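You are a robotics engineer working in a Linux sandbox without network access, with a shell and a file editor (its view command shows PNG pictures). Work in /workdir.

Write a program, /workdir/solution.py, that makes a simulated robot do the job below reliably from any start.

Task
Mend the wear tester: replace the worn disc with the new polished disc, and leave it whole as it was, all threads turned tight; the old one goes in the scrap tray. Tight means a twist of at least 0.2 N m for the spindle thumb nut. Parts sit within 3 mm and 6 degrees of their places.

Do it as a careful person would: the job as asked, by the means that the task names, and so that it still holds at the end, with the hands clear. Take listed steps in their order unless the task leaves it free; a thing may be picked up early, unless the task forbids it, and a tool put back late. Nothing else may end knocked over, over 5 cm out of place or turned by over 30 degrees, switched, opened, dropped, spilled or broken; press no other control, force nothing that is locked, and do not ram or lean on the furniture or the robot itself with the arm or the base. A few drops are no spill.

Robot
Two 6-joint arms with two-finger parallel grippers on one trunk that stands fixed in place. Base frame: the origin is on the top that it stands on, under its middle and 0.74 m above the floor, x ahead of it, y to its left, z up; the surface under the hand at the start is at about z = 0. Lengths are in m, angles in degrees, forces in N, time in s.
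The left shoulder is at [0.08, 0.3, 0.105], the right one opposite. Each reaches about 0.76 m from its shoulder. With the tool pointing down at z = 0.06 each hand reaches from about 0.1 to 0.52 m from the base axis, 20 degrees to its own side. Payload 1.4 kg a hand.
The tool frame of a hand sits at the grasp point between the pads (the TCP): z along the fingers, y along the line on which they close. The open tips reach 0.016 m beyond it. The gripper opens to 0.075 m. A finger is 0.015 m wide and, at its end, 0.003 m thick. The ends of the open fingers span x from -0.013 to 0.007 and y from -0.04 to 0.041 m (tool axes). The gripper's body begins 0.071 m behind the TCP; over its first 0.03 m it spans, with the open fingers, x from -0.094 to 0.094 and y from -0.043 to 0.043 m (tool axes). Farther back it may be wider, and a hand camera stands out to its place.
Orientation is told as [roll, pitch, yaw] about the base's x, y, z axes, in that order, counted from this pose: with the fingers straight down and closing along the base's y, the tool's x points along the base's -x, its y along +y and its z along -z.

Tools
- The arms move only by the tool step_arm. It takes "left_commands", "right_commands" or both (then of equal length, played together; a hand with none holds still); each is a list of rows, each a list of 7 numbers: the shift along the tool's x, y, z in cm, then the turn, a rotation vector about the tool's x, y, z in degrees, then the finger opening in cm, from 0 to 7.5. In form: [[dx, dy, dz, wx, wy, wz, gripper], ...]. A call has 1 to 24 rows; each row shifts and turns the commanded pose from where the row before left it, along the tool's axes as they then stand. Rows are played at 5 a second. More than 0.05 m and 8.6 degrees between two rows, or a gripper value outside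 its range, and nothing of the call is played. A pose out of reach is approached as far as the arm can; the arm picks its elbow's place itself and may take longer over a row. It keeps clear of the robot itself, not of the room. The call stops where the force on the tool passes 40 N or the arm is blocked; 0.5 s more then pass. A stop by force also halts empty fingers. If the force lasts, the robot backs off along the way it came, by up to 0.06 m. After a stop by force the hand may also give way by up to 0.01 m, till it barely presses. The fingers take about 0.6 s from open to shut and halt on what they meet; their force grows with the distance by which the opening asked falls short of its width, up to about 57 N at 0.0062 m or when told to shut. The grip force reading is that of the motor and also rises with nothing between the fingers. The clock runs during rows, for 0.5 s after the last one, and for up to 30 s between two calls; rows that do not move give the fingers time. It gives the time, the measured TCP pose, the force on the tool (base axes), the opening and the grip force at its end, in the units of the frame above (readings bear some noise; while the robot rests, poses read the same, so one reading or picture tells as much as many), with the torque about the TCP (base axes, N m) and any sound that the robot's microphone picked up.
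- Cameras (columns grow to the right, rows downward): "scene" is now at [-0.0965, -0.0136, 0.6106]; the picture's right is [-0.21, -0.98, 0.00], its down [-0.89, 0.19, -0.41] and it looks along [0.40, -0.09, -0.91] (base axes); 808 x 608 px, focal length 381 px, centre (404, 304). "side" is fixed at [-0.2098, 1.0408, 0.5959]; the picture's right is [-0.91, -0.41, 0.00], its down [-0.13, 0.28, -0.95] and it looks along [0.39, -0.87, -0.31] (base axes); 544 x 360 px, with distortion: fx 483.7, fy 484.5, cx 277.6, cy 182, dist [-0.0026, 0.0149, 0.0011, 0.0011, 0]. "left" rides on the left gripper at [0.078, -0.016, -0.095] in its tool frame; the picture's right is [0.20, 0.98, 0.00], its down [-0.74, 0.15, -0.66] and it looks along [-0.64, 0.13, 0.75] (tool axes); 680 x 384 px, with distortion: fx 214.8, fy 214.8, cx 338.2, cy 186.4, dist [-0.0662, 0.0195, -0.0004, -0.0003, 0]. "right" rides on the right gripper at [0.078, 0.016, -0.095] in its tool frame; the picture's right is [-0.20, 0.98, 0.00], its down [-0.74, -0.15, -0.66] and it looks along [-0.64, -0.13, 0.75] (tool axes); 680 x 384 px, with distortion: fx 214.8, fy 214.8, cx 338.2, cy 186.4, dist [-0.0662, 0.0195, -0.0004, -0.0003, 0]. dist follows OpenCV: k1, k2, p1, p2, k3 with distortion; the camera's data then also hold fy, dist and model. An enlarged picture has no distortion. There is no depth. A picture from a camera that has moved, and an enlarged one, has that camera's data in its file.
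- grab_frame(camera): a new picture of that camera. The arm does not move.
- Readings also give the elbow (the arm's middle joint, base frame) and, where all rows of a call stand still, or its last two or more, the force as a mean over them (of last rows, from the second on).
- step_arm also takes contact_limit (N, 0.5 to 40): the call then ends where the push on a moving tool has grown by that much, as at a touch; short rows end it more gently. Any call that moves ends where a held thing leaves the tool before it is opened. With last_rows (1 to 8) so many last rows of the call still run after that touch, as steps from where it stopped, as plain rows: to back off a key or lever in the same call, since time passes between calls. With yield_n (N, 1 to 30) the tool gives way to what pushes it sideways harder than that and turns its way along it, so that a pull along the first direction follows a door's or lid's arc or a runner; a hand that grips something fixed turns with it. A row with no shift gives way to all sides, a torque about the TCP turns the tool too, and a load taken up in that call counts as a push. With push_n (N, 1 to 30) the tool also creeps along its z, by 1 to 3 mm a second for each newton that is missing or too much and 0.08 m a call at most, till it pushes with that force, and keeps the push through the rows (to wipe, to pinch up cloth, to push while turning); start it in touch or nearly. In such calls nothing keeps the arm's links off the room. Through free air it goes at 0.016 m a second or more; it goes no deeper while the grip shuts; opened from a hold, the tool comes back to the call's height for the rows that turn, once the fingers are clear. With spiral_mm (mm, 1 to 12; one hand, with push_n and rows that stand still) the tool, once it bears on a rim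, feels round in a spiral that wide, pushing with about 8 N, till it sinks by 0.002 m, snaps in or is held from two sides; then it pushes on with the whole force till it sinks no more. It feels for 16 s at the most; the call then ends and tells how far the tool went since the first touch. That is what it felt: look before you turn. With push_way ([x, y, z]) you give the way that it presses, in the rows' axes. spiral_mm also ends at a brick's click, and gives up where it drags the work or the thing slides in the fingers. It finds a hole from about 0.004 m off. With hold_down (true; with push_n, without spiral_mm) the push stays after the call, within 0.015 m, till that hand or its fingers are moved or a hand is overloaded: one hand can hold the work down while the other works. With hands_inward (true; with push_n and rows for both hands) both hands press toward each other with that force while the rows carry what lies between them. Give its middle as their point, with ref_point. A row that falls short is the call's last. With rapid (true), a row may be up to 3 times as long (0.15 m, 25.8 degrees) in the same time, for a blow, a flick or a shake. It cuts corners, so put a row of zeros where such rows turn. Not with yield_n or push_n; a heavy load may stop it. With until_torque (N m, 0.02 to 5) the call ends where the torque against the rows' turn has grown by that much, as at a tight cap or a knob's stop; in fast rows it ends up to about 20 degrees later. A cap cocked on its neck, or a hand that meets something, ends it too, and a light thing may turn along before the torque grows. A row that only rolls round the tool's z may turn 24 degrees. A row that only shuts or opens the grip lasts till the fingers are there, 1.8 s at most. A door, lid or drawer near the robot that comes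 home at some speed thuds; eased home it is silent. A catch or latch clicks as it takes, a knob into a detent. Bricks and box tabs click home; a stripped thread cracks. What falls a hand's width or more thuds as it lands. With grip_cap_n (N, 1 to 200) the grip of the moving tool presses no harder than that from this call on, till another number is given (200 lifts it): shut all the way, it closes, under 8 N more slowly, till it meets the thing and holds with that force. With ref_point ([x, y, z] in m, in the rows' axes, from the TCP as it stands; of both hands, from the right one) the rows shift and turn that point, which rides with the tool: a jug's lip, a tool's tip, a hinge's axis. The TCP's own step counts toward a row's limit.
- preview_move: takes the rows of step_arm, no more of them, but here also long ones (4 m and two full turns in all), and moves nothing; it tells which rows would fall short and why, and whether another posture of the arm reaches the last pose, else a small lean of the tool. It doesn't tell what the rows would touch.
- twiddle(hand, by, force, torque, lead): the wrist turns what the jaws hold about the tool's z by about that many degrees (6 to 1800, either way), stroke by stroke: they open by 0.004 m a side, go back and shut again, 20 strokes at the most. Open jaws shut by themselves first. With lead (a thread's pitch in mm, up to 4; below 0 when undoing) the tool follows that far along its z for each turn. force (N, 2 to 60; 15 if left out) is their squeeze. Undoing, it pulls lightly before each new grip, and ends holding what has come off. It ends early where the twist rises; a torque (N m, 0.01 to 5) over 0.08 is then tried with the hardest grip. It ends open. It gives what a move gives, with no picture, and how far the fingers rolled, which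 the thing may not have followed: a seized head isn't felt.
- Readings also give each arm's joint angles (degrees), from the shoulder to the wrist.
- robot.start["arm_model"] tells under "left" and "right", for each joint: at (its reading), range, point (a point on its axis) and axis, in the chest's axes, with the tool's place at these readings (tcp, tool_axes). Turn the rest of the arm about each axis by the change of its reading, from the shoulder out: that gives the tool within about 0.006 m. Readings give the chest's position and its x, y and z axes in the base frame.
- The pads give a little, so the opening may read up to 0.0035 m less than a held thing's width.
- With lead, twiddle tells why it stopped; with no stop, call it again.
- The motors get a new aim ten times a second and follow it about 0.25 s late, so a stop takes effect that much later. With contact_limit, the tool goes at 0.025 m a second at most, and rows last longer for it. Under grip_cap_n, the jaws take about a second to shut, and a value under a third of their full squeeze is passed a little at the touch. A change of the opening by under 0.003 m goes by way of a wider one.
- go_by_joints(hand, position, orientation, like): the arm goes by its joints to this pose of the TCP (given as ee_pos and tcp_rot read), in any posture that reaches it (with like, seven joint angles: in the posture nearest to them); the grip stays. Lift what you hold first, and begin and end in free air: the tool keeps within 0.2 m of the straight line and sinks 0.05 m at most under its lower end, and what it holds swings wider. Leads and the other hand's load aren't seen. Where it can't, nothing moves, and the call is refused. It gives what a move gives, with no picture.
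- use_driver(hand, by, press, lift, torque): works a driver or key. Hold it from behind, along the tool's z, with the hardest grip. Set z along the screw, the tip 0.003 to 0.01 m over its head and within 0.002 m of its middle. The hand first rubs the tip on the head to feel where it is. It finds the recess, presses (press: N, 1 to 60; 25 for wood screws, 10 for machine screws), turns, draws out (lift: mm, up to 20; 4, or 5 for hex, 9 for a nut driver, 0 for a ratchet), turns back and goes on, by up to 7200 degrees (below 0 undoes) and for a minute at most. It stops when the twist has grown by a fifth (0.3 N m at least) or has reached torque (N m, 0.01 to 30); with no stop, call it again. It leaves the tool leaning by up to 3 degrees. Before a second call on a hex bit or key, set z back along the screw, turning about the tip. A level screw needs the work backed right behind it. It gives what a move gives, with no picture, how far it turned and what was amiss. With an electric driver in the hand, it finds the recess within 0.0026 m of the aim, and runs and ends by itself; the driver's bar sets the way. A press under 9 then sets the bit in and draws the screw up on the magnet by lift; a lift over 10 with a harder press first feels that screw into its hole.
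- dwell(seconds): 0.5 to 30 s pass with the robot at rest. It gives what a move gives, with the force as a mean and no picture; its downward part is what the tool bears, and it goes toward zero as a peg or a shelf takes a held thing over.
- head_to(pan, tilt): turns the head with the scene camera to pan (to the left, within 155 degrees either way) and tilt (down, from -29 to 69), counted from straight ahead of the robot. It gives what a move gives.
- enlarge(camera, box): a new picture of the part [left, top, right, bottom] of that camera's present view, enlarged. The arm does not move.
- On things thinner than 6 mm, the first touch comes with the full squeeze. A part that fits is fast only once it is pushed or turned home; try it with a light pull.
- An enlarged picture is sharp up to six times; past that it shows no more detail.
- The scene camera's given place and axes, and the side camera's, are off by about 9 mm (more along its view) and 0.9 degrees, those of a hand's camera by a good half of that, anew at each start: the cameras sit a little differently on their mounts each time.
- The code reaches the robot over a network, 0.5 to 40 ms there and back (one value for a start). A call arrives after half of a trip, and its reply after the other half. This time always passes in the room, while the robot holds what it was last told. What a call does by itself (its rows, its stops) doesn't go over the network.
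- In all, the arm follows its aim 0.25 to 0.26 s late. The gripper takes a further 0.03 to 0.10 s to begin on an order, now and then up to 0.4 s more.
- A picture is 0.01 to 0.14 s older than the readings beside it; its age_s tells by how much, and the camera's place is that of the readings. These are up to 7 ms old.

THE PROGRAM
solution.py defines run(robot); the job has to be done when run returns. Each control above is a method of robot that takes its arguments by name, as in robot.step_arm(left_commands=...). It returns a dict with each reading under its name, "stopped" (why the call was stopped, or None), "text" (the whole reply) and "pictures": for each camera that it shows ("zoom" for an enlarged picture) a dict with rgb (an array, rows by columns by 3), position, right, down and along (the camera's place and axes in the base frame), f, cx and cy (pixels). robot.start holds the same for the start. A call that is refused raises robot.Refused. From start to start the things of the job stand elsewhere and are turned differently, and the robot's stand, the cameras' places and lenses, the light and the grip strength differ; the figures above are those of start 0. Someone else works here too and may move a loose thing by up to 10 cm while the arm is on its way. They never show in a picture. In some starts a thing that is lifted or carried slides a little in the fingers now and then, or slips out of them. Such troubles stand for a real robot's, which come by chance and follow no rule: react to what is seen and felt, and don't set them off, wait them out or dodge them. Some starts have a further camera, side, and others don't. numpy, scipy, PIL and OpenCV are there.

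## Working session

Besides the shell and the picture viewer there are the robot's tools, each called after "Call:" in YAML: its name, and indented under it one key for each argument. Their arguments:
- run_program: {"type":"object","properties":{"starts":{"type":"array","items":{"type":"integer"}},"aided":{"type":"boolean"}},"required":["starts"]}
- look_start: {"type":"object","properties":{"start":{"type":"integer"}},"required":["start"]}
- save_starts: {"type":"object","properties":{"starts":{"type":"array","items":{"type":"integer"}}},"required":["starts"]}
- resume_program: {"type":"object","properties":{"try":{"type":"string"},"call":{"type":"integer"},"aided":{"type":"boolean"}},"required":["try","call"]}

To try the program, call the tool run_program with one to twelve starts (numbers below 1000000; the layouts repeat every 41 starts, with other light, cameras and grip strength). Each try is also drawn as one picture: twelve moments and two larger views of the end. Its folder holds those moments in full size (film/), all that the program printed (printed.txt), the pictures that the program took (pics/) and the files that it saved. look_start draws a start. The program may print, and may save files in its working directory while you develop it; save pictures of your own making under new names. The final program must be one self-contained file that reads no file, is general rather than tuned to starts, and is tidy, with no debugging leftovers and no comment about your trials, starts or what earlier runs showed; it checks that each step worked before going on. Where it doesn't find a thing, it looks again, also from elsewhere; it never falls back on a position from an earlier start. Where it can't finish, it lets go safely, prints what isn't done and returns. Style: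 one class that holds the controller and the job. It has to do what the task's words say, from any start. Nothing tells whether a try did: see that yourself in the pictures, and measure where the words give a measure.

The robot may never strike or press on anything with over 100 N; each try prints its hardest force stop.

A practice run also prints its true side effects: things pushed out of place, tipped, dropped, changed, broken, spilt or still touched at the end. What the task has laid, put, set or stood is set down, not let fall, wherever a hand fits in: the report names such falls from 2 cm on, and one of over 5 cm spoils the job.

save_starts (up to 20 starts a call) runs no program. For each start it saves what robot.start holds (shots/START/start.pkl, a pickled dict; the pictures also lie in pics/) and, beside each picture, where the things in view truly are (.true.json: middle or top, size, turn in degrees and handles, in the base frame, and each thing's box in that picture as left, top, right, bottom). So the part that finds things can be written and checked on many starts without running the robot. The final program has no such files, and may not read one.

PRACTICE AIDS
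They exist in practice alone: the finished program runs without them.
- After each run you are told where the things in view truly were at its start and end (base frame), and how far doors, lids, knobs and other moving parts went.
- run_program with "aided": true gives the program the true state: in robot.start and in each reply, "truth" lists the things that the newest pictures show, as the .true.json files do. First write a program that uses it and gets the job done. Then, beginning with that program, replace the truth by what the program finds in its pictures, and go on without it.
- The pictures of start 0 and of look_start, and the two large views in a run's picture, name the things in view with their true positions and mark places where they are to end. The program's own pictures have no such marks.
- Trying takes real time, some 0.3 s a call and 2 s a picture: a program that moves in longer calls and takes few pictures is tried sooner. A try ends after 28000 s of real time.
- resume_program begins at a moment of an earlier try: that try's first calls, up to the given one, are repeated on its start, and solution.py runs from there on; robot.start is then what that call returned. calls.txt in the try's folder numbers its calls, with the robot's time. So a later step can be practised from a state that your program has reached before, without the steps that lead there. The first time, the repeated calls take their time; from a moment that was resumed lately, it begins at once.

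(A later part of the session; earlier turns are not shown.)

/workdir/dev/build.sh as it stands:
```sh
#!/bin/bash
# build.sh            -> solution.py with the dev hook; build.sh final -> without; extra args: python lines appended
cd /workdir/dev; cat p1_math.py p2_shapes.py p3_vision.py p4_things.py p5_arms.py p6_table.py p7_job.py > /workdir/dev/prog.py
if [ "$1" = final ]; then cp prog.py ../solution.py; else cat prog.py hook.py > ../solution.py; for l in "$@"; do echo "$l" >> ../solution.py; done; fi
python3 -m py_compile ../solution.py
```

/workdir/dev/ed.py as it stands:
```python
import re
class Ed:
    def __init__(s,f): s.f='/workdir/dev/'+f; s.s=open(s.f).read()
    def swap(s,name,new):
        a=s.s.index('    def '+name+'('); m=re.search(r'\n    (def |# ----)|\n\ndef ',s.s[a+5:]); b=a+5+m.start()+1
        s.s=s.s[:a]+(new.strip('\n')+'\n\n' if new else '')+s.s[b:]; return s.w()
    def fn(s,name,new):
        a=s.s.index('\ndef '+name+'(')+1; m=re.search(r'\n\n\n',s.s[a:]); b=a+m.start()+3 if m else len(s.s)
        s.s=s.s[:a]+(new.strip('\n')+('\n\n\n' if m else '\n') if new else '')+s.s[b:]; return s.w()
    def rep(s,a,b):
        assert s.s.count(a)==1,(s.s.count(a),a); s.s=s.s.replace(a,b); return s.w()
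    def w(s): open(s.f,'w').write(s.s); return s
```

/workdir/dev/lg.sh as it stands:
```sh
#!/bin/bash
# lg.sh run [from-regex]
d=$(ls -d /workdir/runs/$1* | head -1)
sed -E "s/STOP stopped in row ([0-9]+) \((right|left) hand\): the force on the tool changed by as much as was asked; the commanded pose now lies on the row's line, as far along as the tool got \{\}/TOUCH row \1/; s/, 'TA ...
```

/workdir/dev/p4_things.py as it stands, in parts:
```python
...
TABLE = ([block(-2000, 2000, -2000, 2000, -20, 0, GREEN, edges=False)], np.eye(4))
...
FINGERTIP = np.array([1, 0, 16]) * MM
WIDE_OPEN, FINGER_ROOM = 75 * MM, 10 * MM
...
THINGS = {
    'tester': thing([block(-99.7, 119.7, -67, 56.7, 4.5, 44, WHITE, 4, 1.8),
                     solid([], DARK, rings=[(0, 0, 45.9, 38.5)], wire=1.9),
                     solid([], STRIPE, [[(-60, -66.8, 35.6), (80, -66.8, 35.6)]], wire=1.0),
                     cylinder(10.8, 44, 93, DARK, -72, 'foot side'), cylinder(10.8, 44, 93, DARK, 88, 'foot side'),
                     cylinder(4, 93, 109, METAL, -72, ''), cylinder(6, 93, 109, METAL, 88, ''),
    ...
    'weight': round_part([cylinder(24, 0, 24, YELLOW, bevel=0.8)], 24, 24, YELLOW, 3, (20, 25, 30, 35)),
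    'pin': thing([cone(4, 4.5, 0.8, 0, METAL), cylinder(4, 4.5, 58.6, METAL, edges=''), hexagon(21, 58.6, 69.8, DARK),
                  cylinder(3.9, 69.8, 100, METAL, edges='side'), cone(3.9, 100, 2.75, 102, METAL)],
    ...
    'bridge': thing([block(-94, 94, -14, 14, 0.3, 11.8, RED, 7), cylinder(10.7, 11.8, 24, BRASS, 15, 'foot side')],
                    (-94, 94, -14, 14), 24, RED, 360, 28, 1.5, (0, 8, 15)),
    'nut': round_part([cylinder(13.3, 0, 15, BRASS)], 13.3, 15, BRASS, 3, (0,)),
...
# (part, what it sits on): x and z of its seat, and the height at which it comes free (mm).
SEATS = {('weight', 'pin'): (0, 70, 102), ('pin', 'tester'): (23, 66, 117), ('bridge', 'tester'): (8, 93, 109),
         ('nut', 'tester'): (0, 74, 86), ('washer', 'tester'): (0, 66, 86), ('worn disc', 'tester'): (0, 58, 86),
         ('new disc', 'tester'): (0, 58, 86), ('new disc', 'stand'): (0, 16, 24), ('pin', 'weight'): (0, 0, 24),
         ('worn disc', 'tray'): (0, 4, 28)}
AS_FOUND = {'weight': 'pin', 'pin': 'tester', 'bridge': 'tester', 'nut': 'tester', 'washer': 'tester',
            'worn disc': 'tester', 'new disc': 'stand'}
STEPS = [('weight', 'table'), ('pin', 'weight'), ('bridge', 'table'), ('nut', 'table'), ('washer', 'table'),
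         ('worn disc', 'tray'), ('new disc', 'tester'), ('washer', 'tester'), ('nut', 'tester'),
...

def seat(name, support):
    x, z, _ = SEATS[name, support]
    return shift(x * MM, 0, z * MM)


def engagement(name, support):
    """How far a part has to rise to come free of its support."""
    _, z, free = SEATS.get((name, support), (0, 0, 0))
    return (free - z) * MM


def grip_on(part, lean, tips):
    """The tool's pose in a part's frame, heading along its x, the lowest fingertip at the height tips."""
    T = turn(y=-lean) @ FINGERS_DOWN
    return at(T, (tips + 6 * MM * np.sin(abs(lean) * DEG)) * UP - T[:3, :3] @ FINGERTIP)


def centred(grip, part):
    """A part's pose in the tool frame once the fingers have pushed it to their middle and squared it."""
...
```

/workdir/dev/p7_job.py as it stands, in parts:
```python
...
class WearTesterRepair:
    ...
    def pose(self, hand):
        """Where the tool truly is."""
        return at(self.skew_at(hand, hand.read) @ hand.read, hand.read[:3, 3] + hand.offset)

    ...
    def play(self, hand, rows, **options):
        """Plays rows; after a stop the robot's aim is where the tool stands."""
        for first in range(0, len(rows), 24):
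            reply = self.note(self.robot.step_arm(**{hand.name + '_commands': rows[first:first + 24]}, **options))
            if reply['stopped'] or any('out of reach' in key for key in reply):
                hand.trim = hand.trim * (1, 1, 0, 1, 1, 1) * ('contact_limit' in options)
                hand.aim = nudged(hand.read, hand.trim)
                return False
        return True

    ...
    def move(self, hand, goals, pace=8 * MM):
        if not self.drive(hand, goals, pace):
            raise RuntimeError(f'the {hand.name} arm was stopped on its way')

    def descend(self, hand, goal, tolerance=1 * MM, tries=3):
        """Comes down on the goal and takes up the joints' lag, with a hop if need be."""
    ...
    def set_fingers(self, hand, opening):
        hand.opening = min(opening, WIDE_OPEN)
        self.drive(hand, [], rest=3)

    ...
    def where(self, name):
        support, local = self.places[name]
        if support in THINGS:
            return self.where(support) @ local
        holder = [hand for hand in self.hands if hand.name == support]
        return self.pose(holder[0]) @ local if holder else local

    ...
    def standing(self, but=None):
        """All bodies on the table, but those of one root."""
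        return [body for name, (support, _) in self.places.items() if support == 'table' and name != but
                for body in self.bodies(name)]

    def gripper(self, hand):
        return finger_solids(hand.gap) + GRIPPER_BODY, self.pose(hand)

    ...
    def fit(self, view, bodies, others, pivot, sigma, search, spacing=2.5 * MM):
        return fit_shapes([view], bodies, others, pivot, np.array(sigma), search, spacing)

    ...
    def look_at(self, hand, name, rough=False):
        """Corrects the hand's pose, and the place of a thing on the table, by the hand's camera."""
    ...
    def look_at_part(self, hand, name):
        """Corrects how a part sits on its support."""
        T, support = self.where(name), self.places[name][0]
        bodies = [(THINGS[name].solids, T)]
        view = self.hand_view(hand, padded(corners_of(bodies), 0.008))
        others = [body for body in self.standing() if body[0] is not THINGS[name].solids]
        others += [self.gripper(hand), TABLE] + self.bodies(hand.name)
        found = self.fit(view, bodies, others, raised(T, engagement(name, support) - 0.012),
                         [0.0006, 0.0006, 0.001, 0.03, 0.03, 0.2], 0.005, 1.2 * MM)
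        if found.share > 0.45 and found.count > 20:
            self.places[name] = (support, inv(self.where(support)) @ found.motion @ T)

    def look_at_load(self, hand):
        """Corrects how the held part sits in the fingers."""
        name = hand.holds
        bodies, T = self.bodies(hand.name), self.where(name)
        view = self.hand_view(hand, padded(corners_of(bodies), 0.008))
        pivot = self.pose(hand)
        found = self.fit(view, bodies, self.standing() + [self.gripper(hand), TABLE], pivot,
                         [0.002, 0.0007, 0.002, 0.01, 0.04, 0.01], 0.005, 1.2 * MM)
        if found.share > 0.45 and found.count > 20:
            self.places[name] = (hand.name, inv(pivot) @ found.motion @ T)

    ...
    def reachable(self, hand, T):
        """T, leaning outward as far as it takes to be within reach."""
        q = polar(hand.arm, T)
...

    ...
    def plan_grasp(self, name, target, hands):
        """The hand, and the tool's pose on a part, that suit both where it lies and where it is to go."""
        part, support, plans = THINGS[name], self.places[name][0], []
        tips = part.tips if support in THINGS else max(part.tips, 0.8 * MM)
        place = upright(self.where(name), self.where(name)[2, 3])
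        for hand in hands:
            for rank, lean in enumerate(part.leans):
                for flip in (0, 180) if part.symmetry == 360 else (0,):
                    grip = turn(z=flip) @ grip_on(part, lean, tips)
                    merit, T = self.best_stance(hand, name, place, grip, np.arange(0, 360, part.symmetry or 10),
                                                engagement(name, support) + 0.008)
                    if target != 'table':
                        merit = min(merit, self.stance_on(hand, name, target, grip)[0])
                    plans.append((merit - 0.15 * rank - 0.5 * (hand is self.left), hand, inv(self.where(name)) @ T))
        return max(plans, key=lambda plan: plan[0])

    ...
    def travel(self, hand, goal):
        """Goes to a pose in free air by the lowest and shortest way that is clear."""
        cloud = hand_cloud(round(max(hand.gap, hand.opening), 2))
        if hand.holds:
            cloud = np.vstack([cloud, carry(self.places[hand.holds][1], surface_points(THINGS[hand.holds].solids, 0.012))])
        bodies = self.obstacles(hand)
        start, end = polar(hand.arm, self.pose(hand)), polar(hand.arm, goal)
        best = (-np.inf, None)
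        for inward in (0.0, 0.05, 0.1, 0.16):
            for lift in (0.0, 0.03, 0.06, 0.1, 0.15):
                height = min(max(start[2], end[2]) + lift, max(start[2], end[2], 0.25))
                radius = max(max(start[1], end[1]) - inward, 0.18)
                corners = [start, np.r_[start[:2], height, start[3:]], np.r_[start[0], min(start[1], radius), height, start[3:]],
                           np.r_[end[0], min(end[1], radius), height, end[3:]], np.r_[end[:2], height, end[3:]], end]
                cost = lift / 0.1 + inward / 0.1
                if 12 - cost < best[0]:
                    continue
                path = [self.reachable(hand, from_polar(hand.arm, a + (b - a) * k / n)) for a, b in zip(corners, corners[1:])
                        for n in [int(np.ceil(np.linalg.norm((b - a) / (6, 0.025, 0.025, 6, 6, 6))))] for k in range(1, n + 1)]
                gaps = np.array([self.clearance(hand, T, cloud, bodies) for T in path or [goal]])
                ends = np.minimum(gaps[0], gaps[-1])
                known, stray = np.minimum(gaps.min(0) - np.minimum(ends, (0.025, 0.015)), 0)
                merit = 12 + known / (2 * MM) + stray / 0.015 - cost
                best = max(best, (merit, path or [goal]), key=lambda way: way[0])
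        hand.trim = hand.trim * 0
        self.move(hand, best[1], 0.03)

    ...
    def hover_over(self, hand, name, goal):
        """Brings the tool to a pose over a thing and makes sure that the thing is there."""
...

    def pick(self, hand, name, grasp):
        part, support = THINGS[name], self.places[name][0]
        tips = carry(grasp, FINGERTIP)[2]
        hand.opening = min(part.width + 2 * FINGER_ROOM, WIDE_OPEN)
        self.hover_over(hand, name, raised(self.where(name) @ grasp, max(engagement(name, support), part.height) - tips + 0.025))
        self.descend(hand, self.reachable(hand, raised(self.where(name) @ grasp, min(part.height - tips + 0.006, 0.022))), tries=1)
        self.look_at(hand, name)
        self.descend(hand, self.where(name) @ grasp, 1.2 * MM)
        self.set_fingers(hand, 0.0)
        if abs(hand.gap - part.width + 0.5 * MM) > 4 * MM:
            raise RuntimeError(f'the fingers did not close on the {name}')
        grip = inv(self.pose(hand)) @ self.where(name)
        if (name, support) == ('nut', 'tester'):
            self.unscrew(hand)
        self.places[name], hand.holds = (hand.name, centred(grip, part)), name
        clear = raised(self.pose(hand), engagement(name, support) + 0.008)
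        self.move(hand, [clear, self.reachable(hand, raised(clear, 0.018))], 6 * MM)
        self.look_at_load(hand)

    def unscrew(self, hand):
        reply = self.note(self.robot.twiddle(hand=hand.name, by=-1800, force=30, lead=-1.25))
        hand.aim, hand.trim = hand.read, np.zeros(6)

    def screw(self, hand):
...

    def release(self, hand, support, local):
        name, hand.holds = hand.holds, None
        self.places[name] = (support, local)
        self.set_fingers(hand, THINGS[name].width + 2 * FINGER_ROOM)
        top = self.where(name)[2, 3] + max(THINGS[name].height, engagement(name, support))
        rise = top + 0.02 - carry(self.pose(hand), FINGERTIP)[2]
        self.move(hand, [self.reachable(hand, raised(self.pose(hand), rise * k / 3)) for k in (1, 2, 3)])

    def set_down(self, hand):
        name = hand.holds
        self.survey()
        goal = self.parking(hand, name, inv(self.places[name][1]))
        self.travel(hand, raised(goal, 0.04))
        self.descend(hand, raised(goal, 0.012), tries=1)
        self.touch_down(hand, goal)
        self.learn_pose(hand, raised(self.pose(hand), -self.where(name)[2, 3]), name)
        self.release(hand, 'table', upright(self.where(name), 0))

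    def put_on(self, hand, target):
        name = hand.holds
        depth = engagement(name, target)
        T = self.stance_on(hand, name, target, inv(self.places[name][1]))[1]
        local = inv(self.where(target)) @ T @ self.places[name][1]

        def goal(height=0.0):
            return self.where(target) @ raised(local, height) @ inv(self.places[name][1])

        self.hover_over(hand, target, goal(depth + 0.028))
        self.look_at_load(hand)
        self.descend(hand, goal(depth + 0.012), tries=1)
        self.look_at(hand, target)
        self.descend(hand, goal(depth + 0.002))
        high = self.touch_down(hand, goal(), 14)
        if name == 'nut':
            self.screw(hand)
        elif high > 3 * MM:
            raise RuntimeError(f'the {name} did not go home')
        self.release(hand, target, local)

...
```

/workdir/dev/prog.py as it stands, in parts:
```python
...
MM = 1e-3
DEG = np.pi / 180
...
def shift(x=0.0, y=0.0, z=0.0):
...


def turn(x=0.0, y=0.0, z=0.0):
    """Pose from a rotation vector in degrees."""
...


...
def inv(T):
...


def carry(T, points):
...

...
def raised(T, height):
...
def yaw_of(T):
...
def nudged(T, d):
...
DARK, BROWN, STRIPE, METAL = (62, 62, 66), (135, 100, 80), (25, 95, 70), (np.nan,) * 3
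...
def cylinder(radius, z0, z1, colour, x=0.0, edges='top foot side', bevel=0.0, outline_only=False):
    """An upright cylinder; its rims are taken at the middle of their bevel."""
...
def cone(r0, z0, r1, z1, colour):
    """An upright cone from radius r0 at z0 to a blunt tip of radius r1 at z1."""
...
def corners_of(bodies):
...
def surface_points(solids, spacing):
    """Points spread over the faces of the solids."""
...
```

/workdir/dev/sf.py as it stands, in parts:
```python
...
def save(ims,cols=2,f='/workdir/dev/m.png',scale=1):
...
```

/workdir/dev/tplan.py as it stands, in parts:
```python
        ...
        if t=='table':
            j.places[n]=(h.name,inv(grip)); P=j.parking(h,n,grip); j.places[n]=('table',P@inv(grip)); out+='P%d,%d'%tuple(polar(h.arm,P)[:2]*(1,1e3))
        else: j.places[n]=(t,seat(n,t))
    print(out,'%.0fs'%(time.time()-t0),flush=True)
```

View /workdir/dev/m.png

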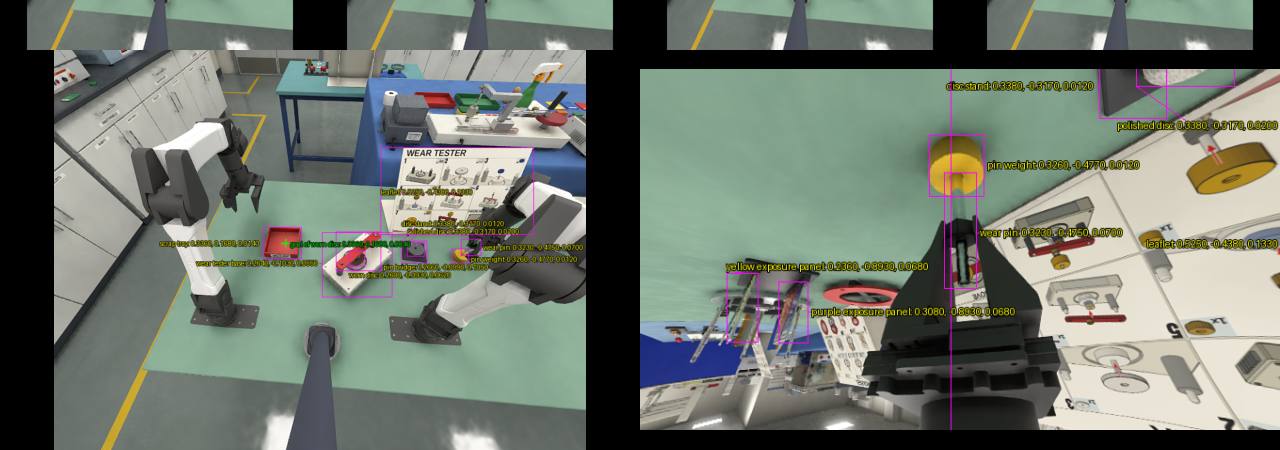

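```bash
cd /workdir/dev; python3 - <<'E'
from ed import Ed
t=Ed('p4_things.py')
t.rep("cone(4, 4.5, 0.8, 0, METAL), cylinder(4, 4.5, 58.6,","cone(4.9, 5, 0.8, 0, METAL), cylinder(4.9, 5, 58.6,")
t.rep("('pin', 'tester'): (23, 66, 117)","('pin', 'bridge'): (15, -27, 24)")
t.rep(" ('pin', 'weight'): (0, 0, 24),\n         "," ")
t.rep("'pin': 'tester', 'bridge'","'pin': 'bridge', 'bridge'")
a=t.s.index("STEPS = ["); b=t.s.index("def seat")
t.s=t.s[:a]+"""STEPS = [('weight', 'table'), ('bridge', 'table'), ('nut', 'table'), ('washer', 'table'), ('worn disc', 'tray'),
         ('new disc', 'tester'), ('washer', 'tester'), ('nut', 'tester'), ('bridge', 'tester'), ('weight', 'pin')]
# The pin stays in the bridge's bush. How far its tip is under the bridge, by what bears the bridge:
PIN_DROP = {'tester': 27 * MM, 'table': 0.0, 'hand': 34.6 * MM}


"""+t.s[b:]; t.w()
t.rep("360, 28, 1.5, (0, 8, 15))","360, 28, 1.5, (0, 5, 10))")
j=Ed('p7_job.py')
j.rep("""                hand.trim = hand.trim * (1, 1, 0, 1, 1, 1) * ('contact_limit' in options)
                hand.aim = nudged(hand.read, hand.trim)
""","""                hand.aim, hand.trim = hand.read, np.zeros(6)
""")
j.rep("""    def gripper(self, hand):""","""    def assign(self, name, support, local):
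        self.places[name] = (support, local)
        if name == 'bridge' and self.places['pin'][0] == 'bridge':
            pin = self.places['pin'][1]
            self.places['pin'] = ('bridge', shift(SEATS['pin', 'bridge'][0] * MM, 0, -PIN_DROP.get(support, PIN_DROP['hand']))
                                  @ turn(z=yaw_of(pin)))

    def extent(self, name):
        \"\"\"How far a part, with what it bears and what goes through it, reaches below and above its foot.\"\"\"
        bodies = [(THINGS[name].solids, np.eye(4))]
        bodies += [(THINGS[other].solids, local) for other, (support, local) in self.places.items() if support == name]
        heights = corners_of(bodies)[:, 2]
        return max(-heights.min(), 0.0), max(heights.max(), engagement(name, self.places[name][0]))

    def gripper(self, hand):""")
j.rep("""                    grip = turn(z=flip) @ grip_on(part, lean, tips)
""","""                    grip = turn(z=flip) @ grip_on(part, lean, tips)
                    if name == 'bridge':  # the pin has to rise between the gripper's body and its camera
                        grip = shift(SEATS['pin', 'bridge'][0] * MM) @ turn(z=flip) @ shift(0.02 + 0.09 * np.tan(lean * DEG)) @ grip_on(part, lean, tips)
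""")
j.rep("""            cloud = np.vstack([cloud, carry(self.places[hand.holds][1], surface_points(THINGS[hand.holds].solids, 0.012))])
""","""            cloud = np.vstack([cloud] + [carry(inv(self.pose(hand)) @ T, surface_points(solids, 0.012))
                                         for solids, T in self.bodies(hand.name)])
""")
j.swap('pick','''
    def pick(self, hand, name, grasp):
        part, support = THINGS[name], self.places[name][0]
        tips = carry(grasp, FINGERTIP)[2]
        hand.opening = min(part.width + 2 * FINGER_ROOM, WIDE_OPEN)
        self.hover_over(hand, name, raised(self.where(name) @ grasp, self.extent(name)[1] - tips + 0.025))
        self.descend(hand, self.reachable(hand, raised(self.where(name) @ grasp, min(part.height - tips + 0.006, 0.022))), tries=1)
        self.look_at(hand, name)
        self.descend(hand, self.where(name) @ grasp, 1.2 * MM)
        self.set_fingers(hand, 0.0)
        if abs(hand.gap - part.width + 0.5 * MM) > 4 * MM:
            raise RuntimeError(f'the fingers did not close on the {name}')
        grip = inv(self.pose(hand)) @ self.where(name)
        if (name, support) == ('nut', 'tester'):
            self.unscrew(hand)
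        self.assign(name, hand.name, centred(grip, part))
        hand.holds = name
        clear = raised(self.pose(hand), engagement(name, support) + 0.008)
        self.move(hand, [clear, self.reachable(hand, raised(clear, 0.018 + self.extent(name)[0]))], 6 * MM)
        self.look_at_load(hand)
''')
j.swap('release','''
    def release(self, hand, support, local):
        name, hand.holds = hand.holds, None
        self.assign(name, support, local)
        self.set_fingers(hand, THINGS[name].width + 2 * FINGER_ROOM)
        rise = self.where(name)[2, 3] + self.extent(name)[1] + 0.02 - carry(self.pose(hand), FINGERTIP)[2]
        self.move(hand, [self.reachable(hand, raised(self.pose(hand), rise * k / 3)) for k in (1, 2, 3)], 0.012)
''')
j.rep("""        self.travel(hand, raised(goal, 0.04))
        self.descend(hand, raised(goal, 0.012), tries=1)
""","""        drop = self.extent(name)[0]
        self.travel(hand, self.reachable(hand, raised(goal, drop + 0.04)))
        self.descend(hand, raised(goal, drop + 0.012), tries=1)
""")
j.rep("self.hover_over(hand, target, goal(depth + 0.028))","self.hover_over(hand, target, goal(depth + 0.028 + self.extent(name)[0] / 2))")
j.rep("self.descend(hand, goal(depth + 0.012), tries=1)","self.descend(hand, self.reachable(hand, goal(depth + 0.012)), tries=1)")
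j.rep("""        bodies, T = self.bodies(hand.name), self.where(name)
""","""        T = self.where(name)
        bodies = [(THINGS[name].solids, T)]
        others = [body for body in self.bodies(hand.name) if body[0] is not THINGS[name].solids]
""")
j.rep("self.fit(view, bodies, self.standing() + [self.gripper(hand), TABLE], pivot,","self.fit(view, bodies, others + self.standing() + [self.gripper(hand), TABLE], pivot,")
j.rep("[0.0006, 0.0006, 0.001, 0.03, 0.03, 0.2]","[0.001, 0.001, 0.001, 0.03, 0.03, 0.2]")
E
sed -i "s/else: j.places\[n\]=(t,seat(n,t))/else: j.assign(n,t,seat(n,t))/; s/j.places\[n\]=('table',P@inv(grip))/j.assign(n,'table',P@inv(grip))/" tplan.py
./build.sh "STOP_AT=('washer','table')"; python3 tplan.py 3 9 16 23 | cut -c1-200
```

```text
3: wei 8.6P76,540 bri 5.9[105 310 -3 75]P13,585 nut 7.7P-29,645 was 8.4P159,455 worr 5.6[101 305 -5 59] new 8.3 was 7.9 nut 7.7 bri -15.5[102 307  0 78] wei 8.3 3s
9: wei 8.6P-30,325 bri 5.6[ 93 301  0 -93]P-80,144 nut 8.6P-52,321 was 8.6P77,306 worl 5.1[-102 305  -1  82] new 7.8 was 8.2 nut 8.6 bri -15.1[ 95 301  0 -95] wei 8.6 3s
16: wei 8.6P-36,394 bri 6.0[105 310 -3 75]P-115,521 nut 7.0P-25,170 was 8.4P72,372 worl 5.1[-102 307  5 122] new 8.2 was 8.2 nut 7.0 bri -20.3[ 95 301  0 -95] wei 8.6 3s
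23: wei 8.6P51,474 bri 4.8[105 310 -3 75]P-102,650 nut 6.8P6,142 was 8.4P103,483 worl 4.8[-102 309  13 143] new 8.1 was 8.4 nut 6.8 bri -16.0[102 307  0 78] wei 8.6 3s
```

Call:
run_program:
  starts: [9]
  aided: true

```text
start 9: the program ran to its end; ended at 179 s after 57 calls; force stops 1, the hardest at 40 N; side effects: none; picture: runs/011_start9/film.png
truly, at the start (base frame, m): wear tester base middle [0.264, -0.103, 0.055], turned -43.0 degrees; polished disc middle [0.338, -0.317, 0.02], turned -95.0 degrees; clamp washer middle [0.26, -0.093, 0.07], turned -43.0 degrees; pin bridge middle [0.266, -0.098, 0.105], turned -43.0 degrees; wear pin middle [0.277, -0.109, 0.117], turned -43.0 degrees; pin weight middle [0.277, -0.109, 0.148], turned -43.0 degrees; spindle thumb nut middle [0.26, -0.093, 0.081], turned -43.0 degrees; worn disc middle [0.26, -0.093, 0.062], turned -43.0 degrees; scrap tray floor top [0.336, 0.168, 0.004], turned -88.0 degrees; disc stand middle [0.338, -0.317, 0.012], turned -95.0 degrees; scrap tray middle [0.336, 0.168, 0.014], turned -88.0 degrees; leaflet middle [0.525, -0.438, 0.133], turned -85.0 degrees
truly, at the end (base frame, m): wear tester base middle [0.229, -0.514, 0.055], turned -81.0 degrees; polished disc middle [0.128, -0.633, 0.02], turned -138.0 degrees; clamp washer middle [0.233, -0.504, 0.07], turned -81.0 degrees; pin bridge middle [0.025, -0.588, 0.012], turned -95.0 degrees; wear pin middle [0.026, -0.602, 0.051], turned -94.0 degrees; pin weight middle [0.102, -0.704, 0.012], turned -63.0 degrees; spindle thumb nut middle [0.233, -0.503, 0.081], turned -139.0 degrees; worn disc middle [0.233, -0.504, 0.062], turned -81.0 degrees; scrap tray floor top [0.336, 0.168, 0.004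], turned -88.0 degrees; scrap tray middle [0.336, 0.168, 0.014], turned -88.0 degrees; disc stand middle [0.127, -0.634, 0.012], turned -138.0 degrees; leaflet middle [0.538, -0.445, 0.133], turned -88.0 degrees
RuntimeError: the nut slipped out of the fingers
calls 57 t 179.1 cpu 12
```

```bash
cd /workdir; W=700 dev/lg.sh 011 '== bri'
```

```text
== bridge -> table #26 t=32.9
  plan merit 5.1 right [ 37 304 111  -1  -5 -80]
  #28 travel right [ 37 304 209 -13  -5 -80] cpu 0.4
  #29 fit14 look_at ['tester'] d[-3.8 -0.2 -1.4|-0.1 0.1 0.3] share 0.77 n 418
  #30 descend z 133.0 calls 1 miss[-0.7 -1.8 -2.1|-0.4 0.7 0.3] trim[2.4 1.7 0.0|-0.1 -0.6 -0.3] F[-0.8, -0.2, 1.8]
  #31 fit15 look_at ['tester'] d[-0.0 -0.5 1.8|-0.0 -0.2 0.2] share 0.75 n 368
  #32 descend z 111.0 calls 1 miss[-0.4 -0.7 0.6|0.2 -0.3 0.1] trim[1.7 -0.1 -2.1|-0.5 0.2 -0.0] F[1.1, 0.7, 1.0]
  #33 fingers 0 gap 28.2 force 58.4 F[0.3, 1.2, 1.2]
  #35 fit16 look_at_load ['bridge'] d[-0.5 0.2 -0.3|-0.1 -0.1 -0.4] share 0.95 n 169
  #38 travel right [-95 307  92  -5   0   0] cpu 0.6
  #39 descend z 63.7 calls 1 miss[-2.5 -1.6 0.9|-0.1 -0.1 -0.1] trim[2.4 3.7 1.4|0.3 -0.1 -0.5] F[-1.0, 0.3, -1.2]
  #40 {lim: 6} TOUCH row 16 F[0.4, -2.3, 1.5] M[-0.16, 0.05, -0.01] gap 0.0282
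  #40 touch high 8.7 off[1.3 1.0 8.7|-0.2 0.1 -0.1]
  #41 fingers 48 gap 47.9 force 0.1 F[-0.5, 0.8, 0.0]
== nut -> table #42 t=69.5
  plan merit 8.1 right [ 46 301  93   0   0   0]
  #44 travel right [ 46 301 130   0   0   0] cpu 0.5
  #45 fit17 look_at ['tester'] d[4.5 -0.1 3.0|-0.1 -0.4 -0.0] share 0.81 n 590
  #46 descend z 111.0 calls 1 miss[-0.2 -0.7 -1.0|0.1 -0.1 -0.1] trim[-1.4 0.7 -6.3|-1.1 0.2 0.2] F[-0.1, -1.2, -0.2]
  #47 fit18 look_at ['tester'] d[-0.5 -0.2 0.2|-0.1 -0.0 0.1] share 0.84 n 591
  #48 descend z 93.0 calls 1 miss[0.3 -0.7 0.0|0.0 -0.1 -0.1] trim[-1.6 0.0 -7.3|-0.9 0.1 0.1] F[0.0, -0.2, 1.1]
  #49 fingers 0 gap 25.9 force 59.4 F[2.1, 0.6, 1.5]
  #50 twiddle {'hand': 'right', 'by': -1800, 'force': 30, 'lead': -1.25} STOP None {'fingers rolled': -103.0, 'strokes': 5} F[1.6, -1.5, 0.5] M[0.0, 0.03, -0.03] gap 0.0749
  #52 fit19 look_at_load ['nut'] d[1.1 -0.1 2.8|0.2 2.4 -0.0] share 0.65 n 64
  #56 travel right [-75 267  61  -2   0   0] cpu 0.4
  #57 step_arm {} STOP stopped in row 5 (right hand): the force on the tool passed its limit at 40 N (the readings are from after the stop); the commanded pose is now the measured one {'stops so far': '1, the hardest at 40 N'} F[-0.5, 4.2, -1.0] M[0.05, 0.01, -0.05] gap 0.0153
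le "solution.py", line 1131, in set_down
RuntimeError: the nut slipped out of the fingers
```

```bash
cd /workdir; sed -n 48,53p runs/011_start9/calls.txt; cat > solution.py <<'E'
def show(r):
    print({k:v for k,v in r.items() if not k.startswith(('left','chest','head','truth','pictures','text','right_joint','right_elbow','right joints'))})
    print([l for l in r['text'].splitlines() if ':' not in l or len(l)>110][:4])
def tr(robot):
    r=robot.enlarge(camera='right',box=[250,110,430,212])
    for t in r['truth']:
        if t['name'] in('spindle thumb nut','worn disc','wear tester base'): print('   ',t['name'],t['centre'],t['yaw'],t['tilt'],t['foot_top_z'])
def run(robot):
    tr(robot)
    show(robot.twiddle(hand='right',by=-180,force=60,lead=-1.25,torque=1.0)); tr(robot)
    show(robot.twiddle(hand='right',by=-360,force=25,lead=-1.25)); tr(robot)
E
```

```text
48 80.9 s step_arm
49 82.2 s step_arm
50 159.1 s twiddle
51 161.2 s step_arm
52 161.2 s enlarge
53 161.3 s grab_frame
```

Call:
resume_program:
  try: "runs/011_start9"
  call: 49
  aided: true

```text
start 9: the program ran to its end; ended at 235 s after 5 calls; force stops 0; side effects: none; picture: runs/012_start9/film.png
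truly, at the start (base frame, m): wear tester base middle [0.264, -0.103, 0.055], turned -43.0 degrees; polished disc middle [0.338, -0.317, 0.02], turned -95.0 degrees; clamp washer middle [0.26, -0.093, 0.07], turned -43.0 degrees; pin bridge middle [0.266, -0.098, 0.105], turned -43.0 degrees; wear pin middle [0.277, -0.109, 0.117], turned -43.0 degrees; pin weight middle [0.277, -0.109, 0.148], turned -43.0 degrees; spindle thumb nut middle [0.26, -0.093, 0.081], turned -43.0 degrees; worn disc middle [0.26, -0.093, 0.062], turned -43.0 degrees; scrap tray floor top [0.336, 0.168, 0.004], turned -88.0 degrees; disc stand middle [0.338, -0.317, 0.012], turned -95.0 degrees; scrap tray middle [0.336, 0.168, 0.014], turned -88.0 degrees; leaflet middle [0.525, -0.438, 0.133], turned -85.0 degrees
truly, at the end (base frame, m): wear tester base middle [0.264, -0.103, 0.055], turned -43.0 degrees; polished disc middle [0.338, -0.317, 0.02], turned -95.0 degrees; clamp washer middle [0.26, -0.092, 0.07], turned -44.0 degrees; pin bridge middle [0.025, -0.588, 0.012], turned -95.0 degrees; wear pin middle [0.026, -0.602, 0.051], turned -94.0 degrees; pin weight middle [0.328, -0.477, 0.012], turned -119.0 degrees; spindle thumb nut middle [0.26, -0.093, 0.082], turned 38.0 degrees; worn disc middle [0.26, -0.092, 0.062], turned -44.0 degrees; scrap tray floor top [0.336, 0.168, 0.004], turned -88.0 degrees; scrap tray middle [0.336, 0.168, 0.014], turned -88.0 degrees; disc stand middle [0.338, -0.317, 0.012], turned -95.0 degrees; leaflet middle [0.525, -0.438, 0.133], turned -85.0 degrees
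    wear tester base [0.264, -0.103, 0.055] -43.0 0 [0.0, 0.109]
    spindle thumb nut [0.26, -0.093, 0.081] -43.0 0 [0.074, 0.089]
    worn disc [0.26, -0.093, 0.062] -43.0 0 [0.058, 0.066]
{'stopped': None, 'time_s': 158.0, 'right_ee_pos': [0.2625, -0.0997, 0.0863], 'right_tcp_rot': [2.8, -0.1, 171.0], 'right_force': [1.2, 0.3, -0.3], 'right_mean force': [0.46, 0.44, 0.16], 'right_ft_torque': [-0.03, 0.03, -0.02], 'right_finger_gap': 0.0747, 'right_grasp_force': 0.0, 'fingers rolled': -103.0, 'strokes': 5}
[]
    wear tester base [0.264, -0.103, 0.055] -43.0 0 [0.0, 0.109]
    spindle thumb nut [0.26, -0.093, 0.082] 55.0 0 [0.074, 0.089]
    worn disc [0.26, -0.093, 0.062] -43.0 0 [0.058, 0.066]
{'stopped': None, 'time_s': 234.9, 'right_ee_pos': [0.2607, -0.0918, 0.1018], 'right_tcp_rot': [3.4, 1.0, 172.7], 'right_force': [-0.3, 0.4, -0.8], 'right_mean force': [0.35, -0.03, -0.09], 'right_ft_torque': [-0.07, -0.02, -0.06], 'right_finger_gap': 0.0742, 'right_grasp_force': 0.1, 'fingers rolled': -3.0, 'strokes': 3}
[]
    wear tester base [0.264, -0.103, 0.055] -43.0 0 [0.0, 0.109]
    spindle thumb nut [0.26, -0.093, 0.082] 38.0 0 [0.074, 0.089]
    worn disc [0.26, -0.092, 0.062] -44.0 0 [0.058, 0.066]
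```

```bash
cd /workdir; rm -f dev/m.png; ls runs/012_start9/pics | grep png | tr '\n' ' '; python3 - <<'E'
import sys; sys.path.insert(0,'dev')
from sf import *
f=sorted(glob.glob('runs/012_start9/pics/*zoom.png'))
save([show('011',15),show('011',16),show('011',18)]+[np.array(Image.open(x).convert('RGB')) for x in f[-3:]],3,scale=.72)
E
```

```text
063_zoom.png 066_zoom.png 069_zoom.png 
```

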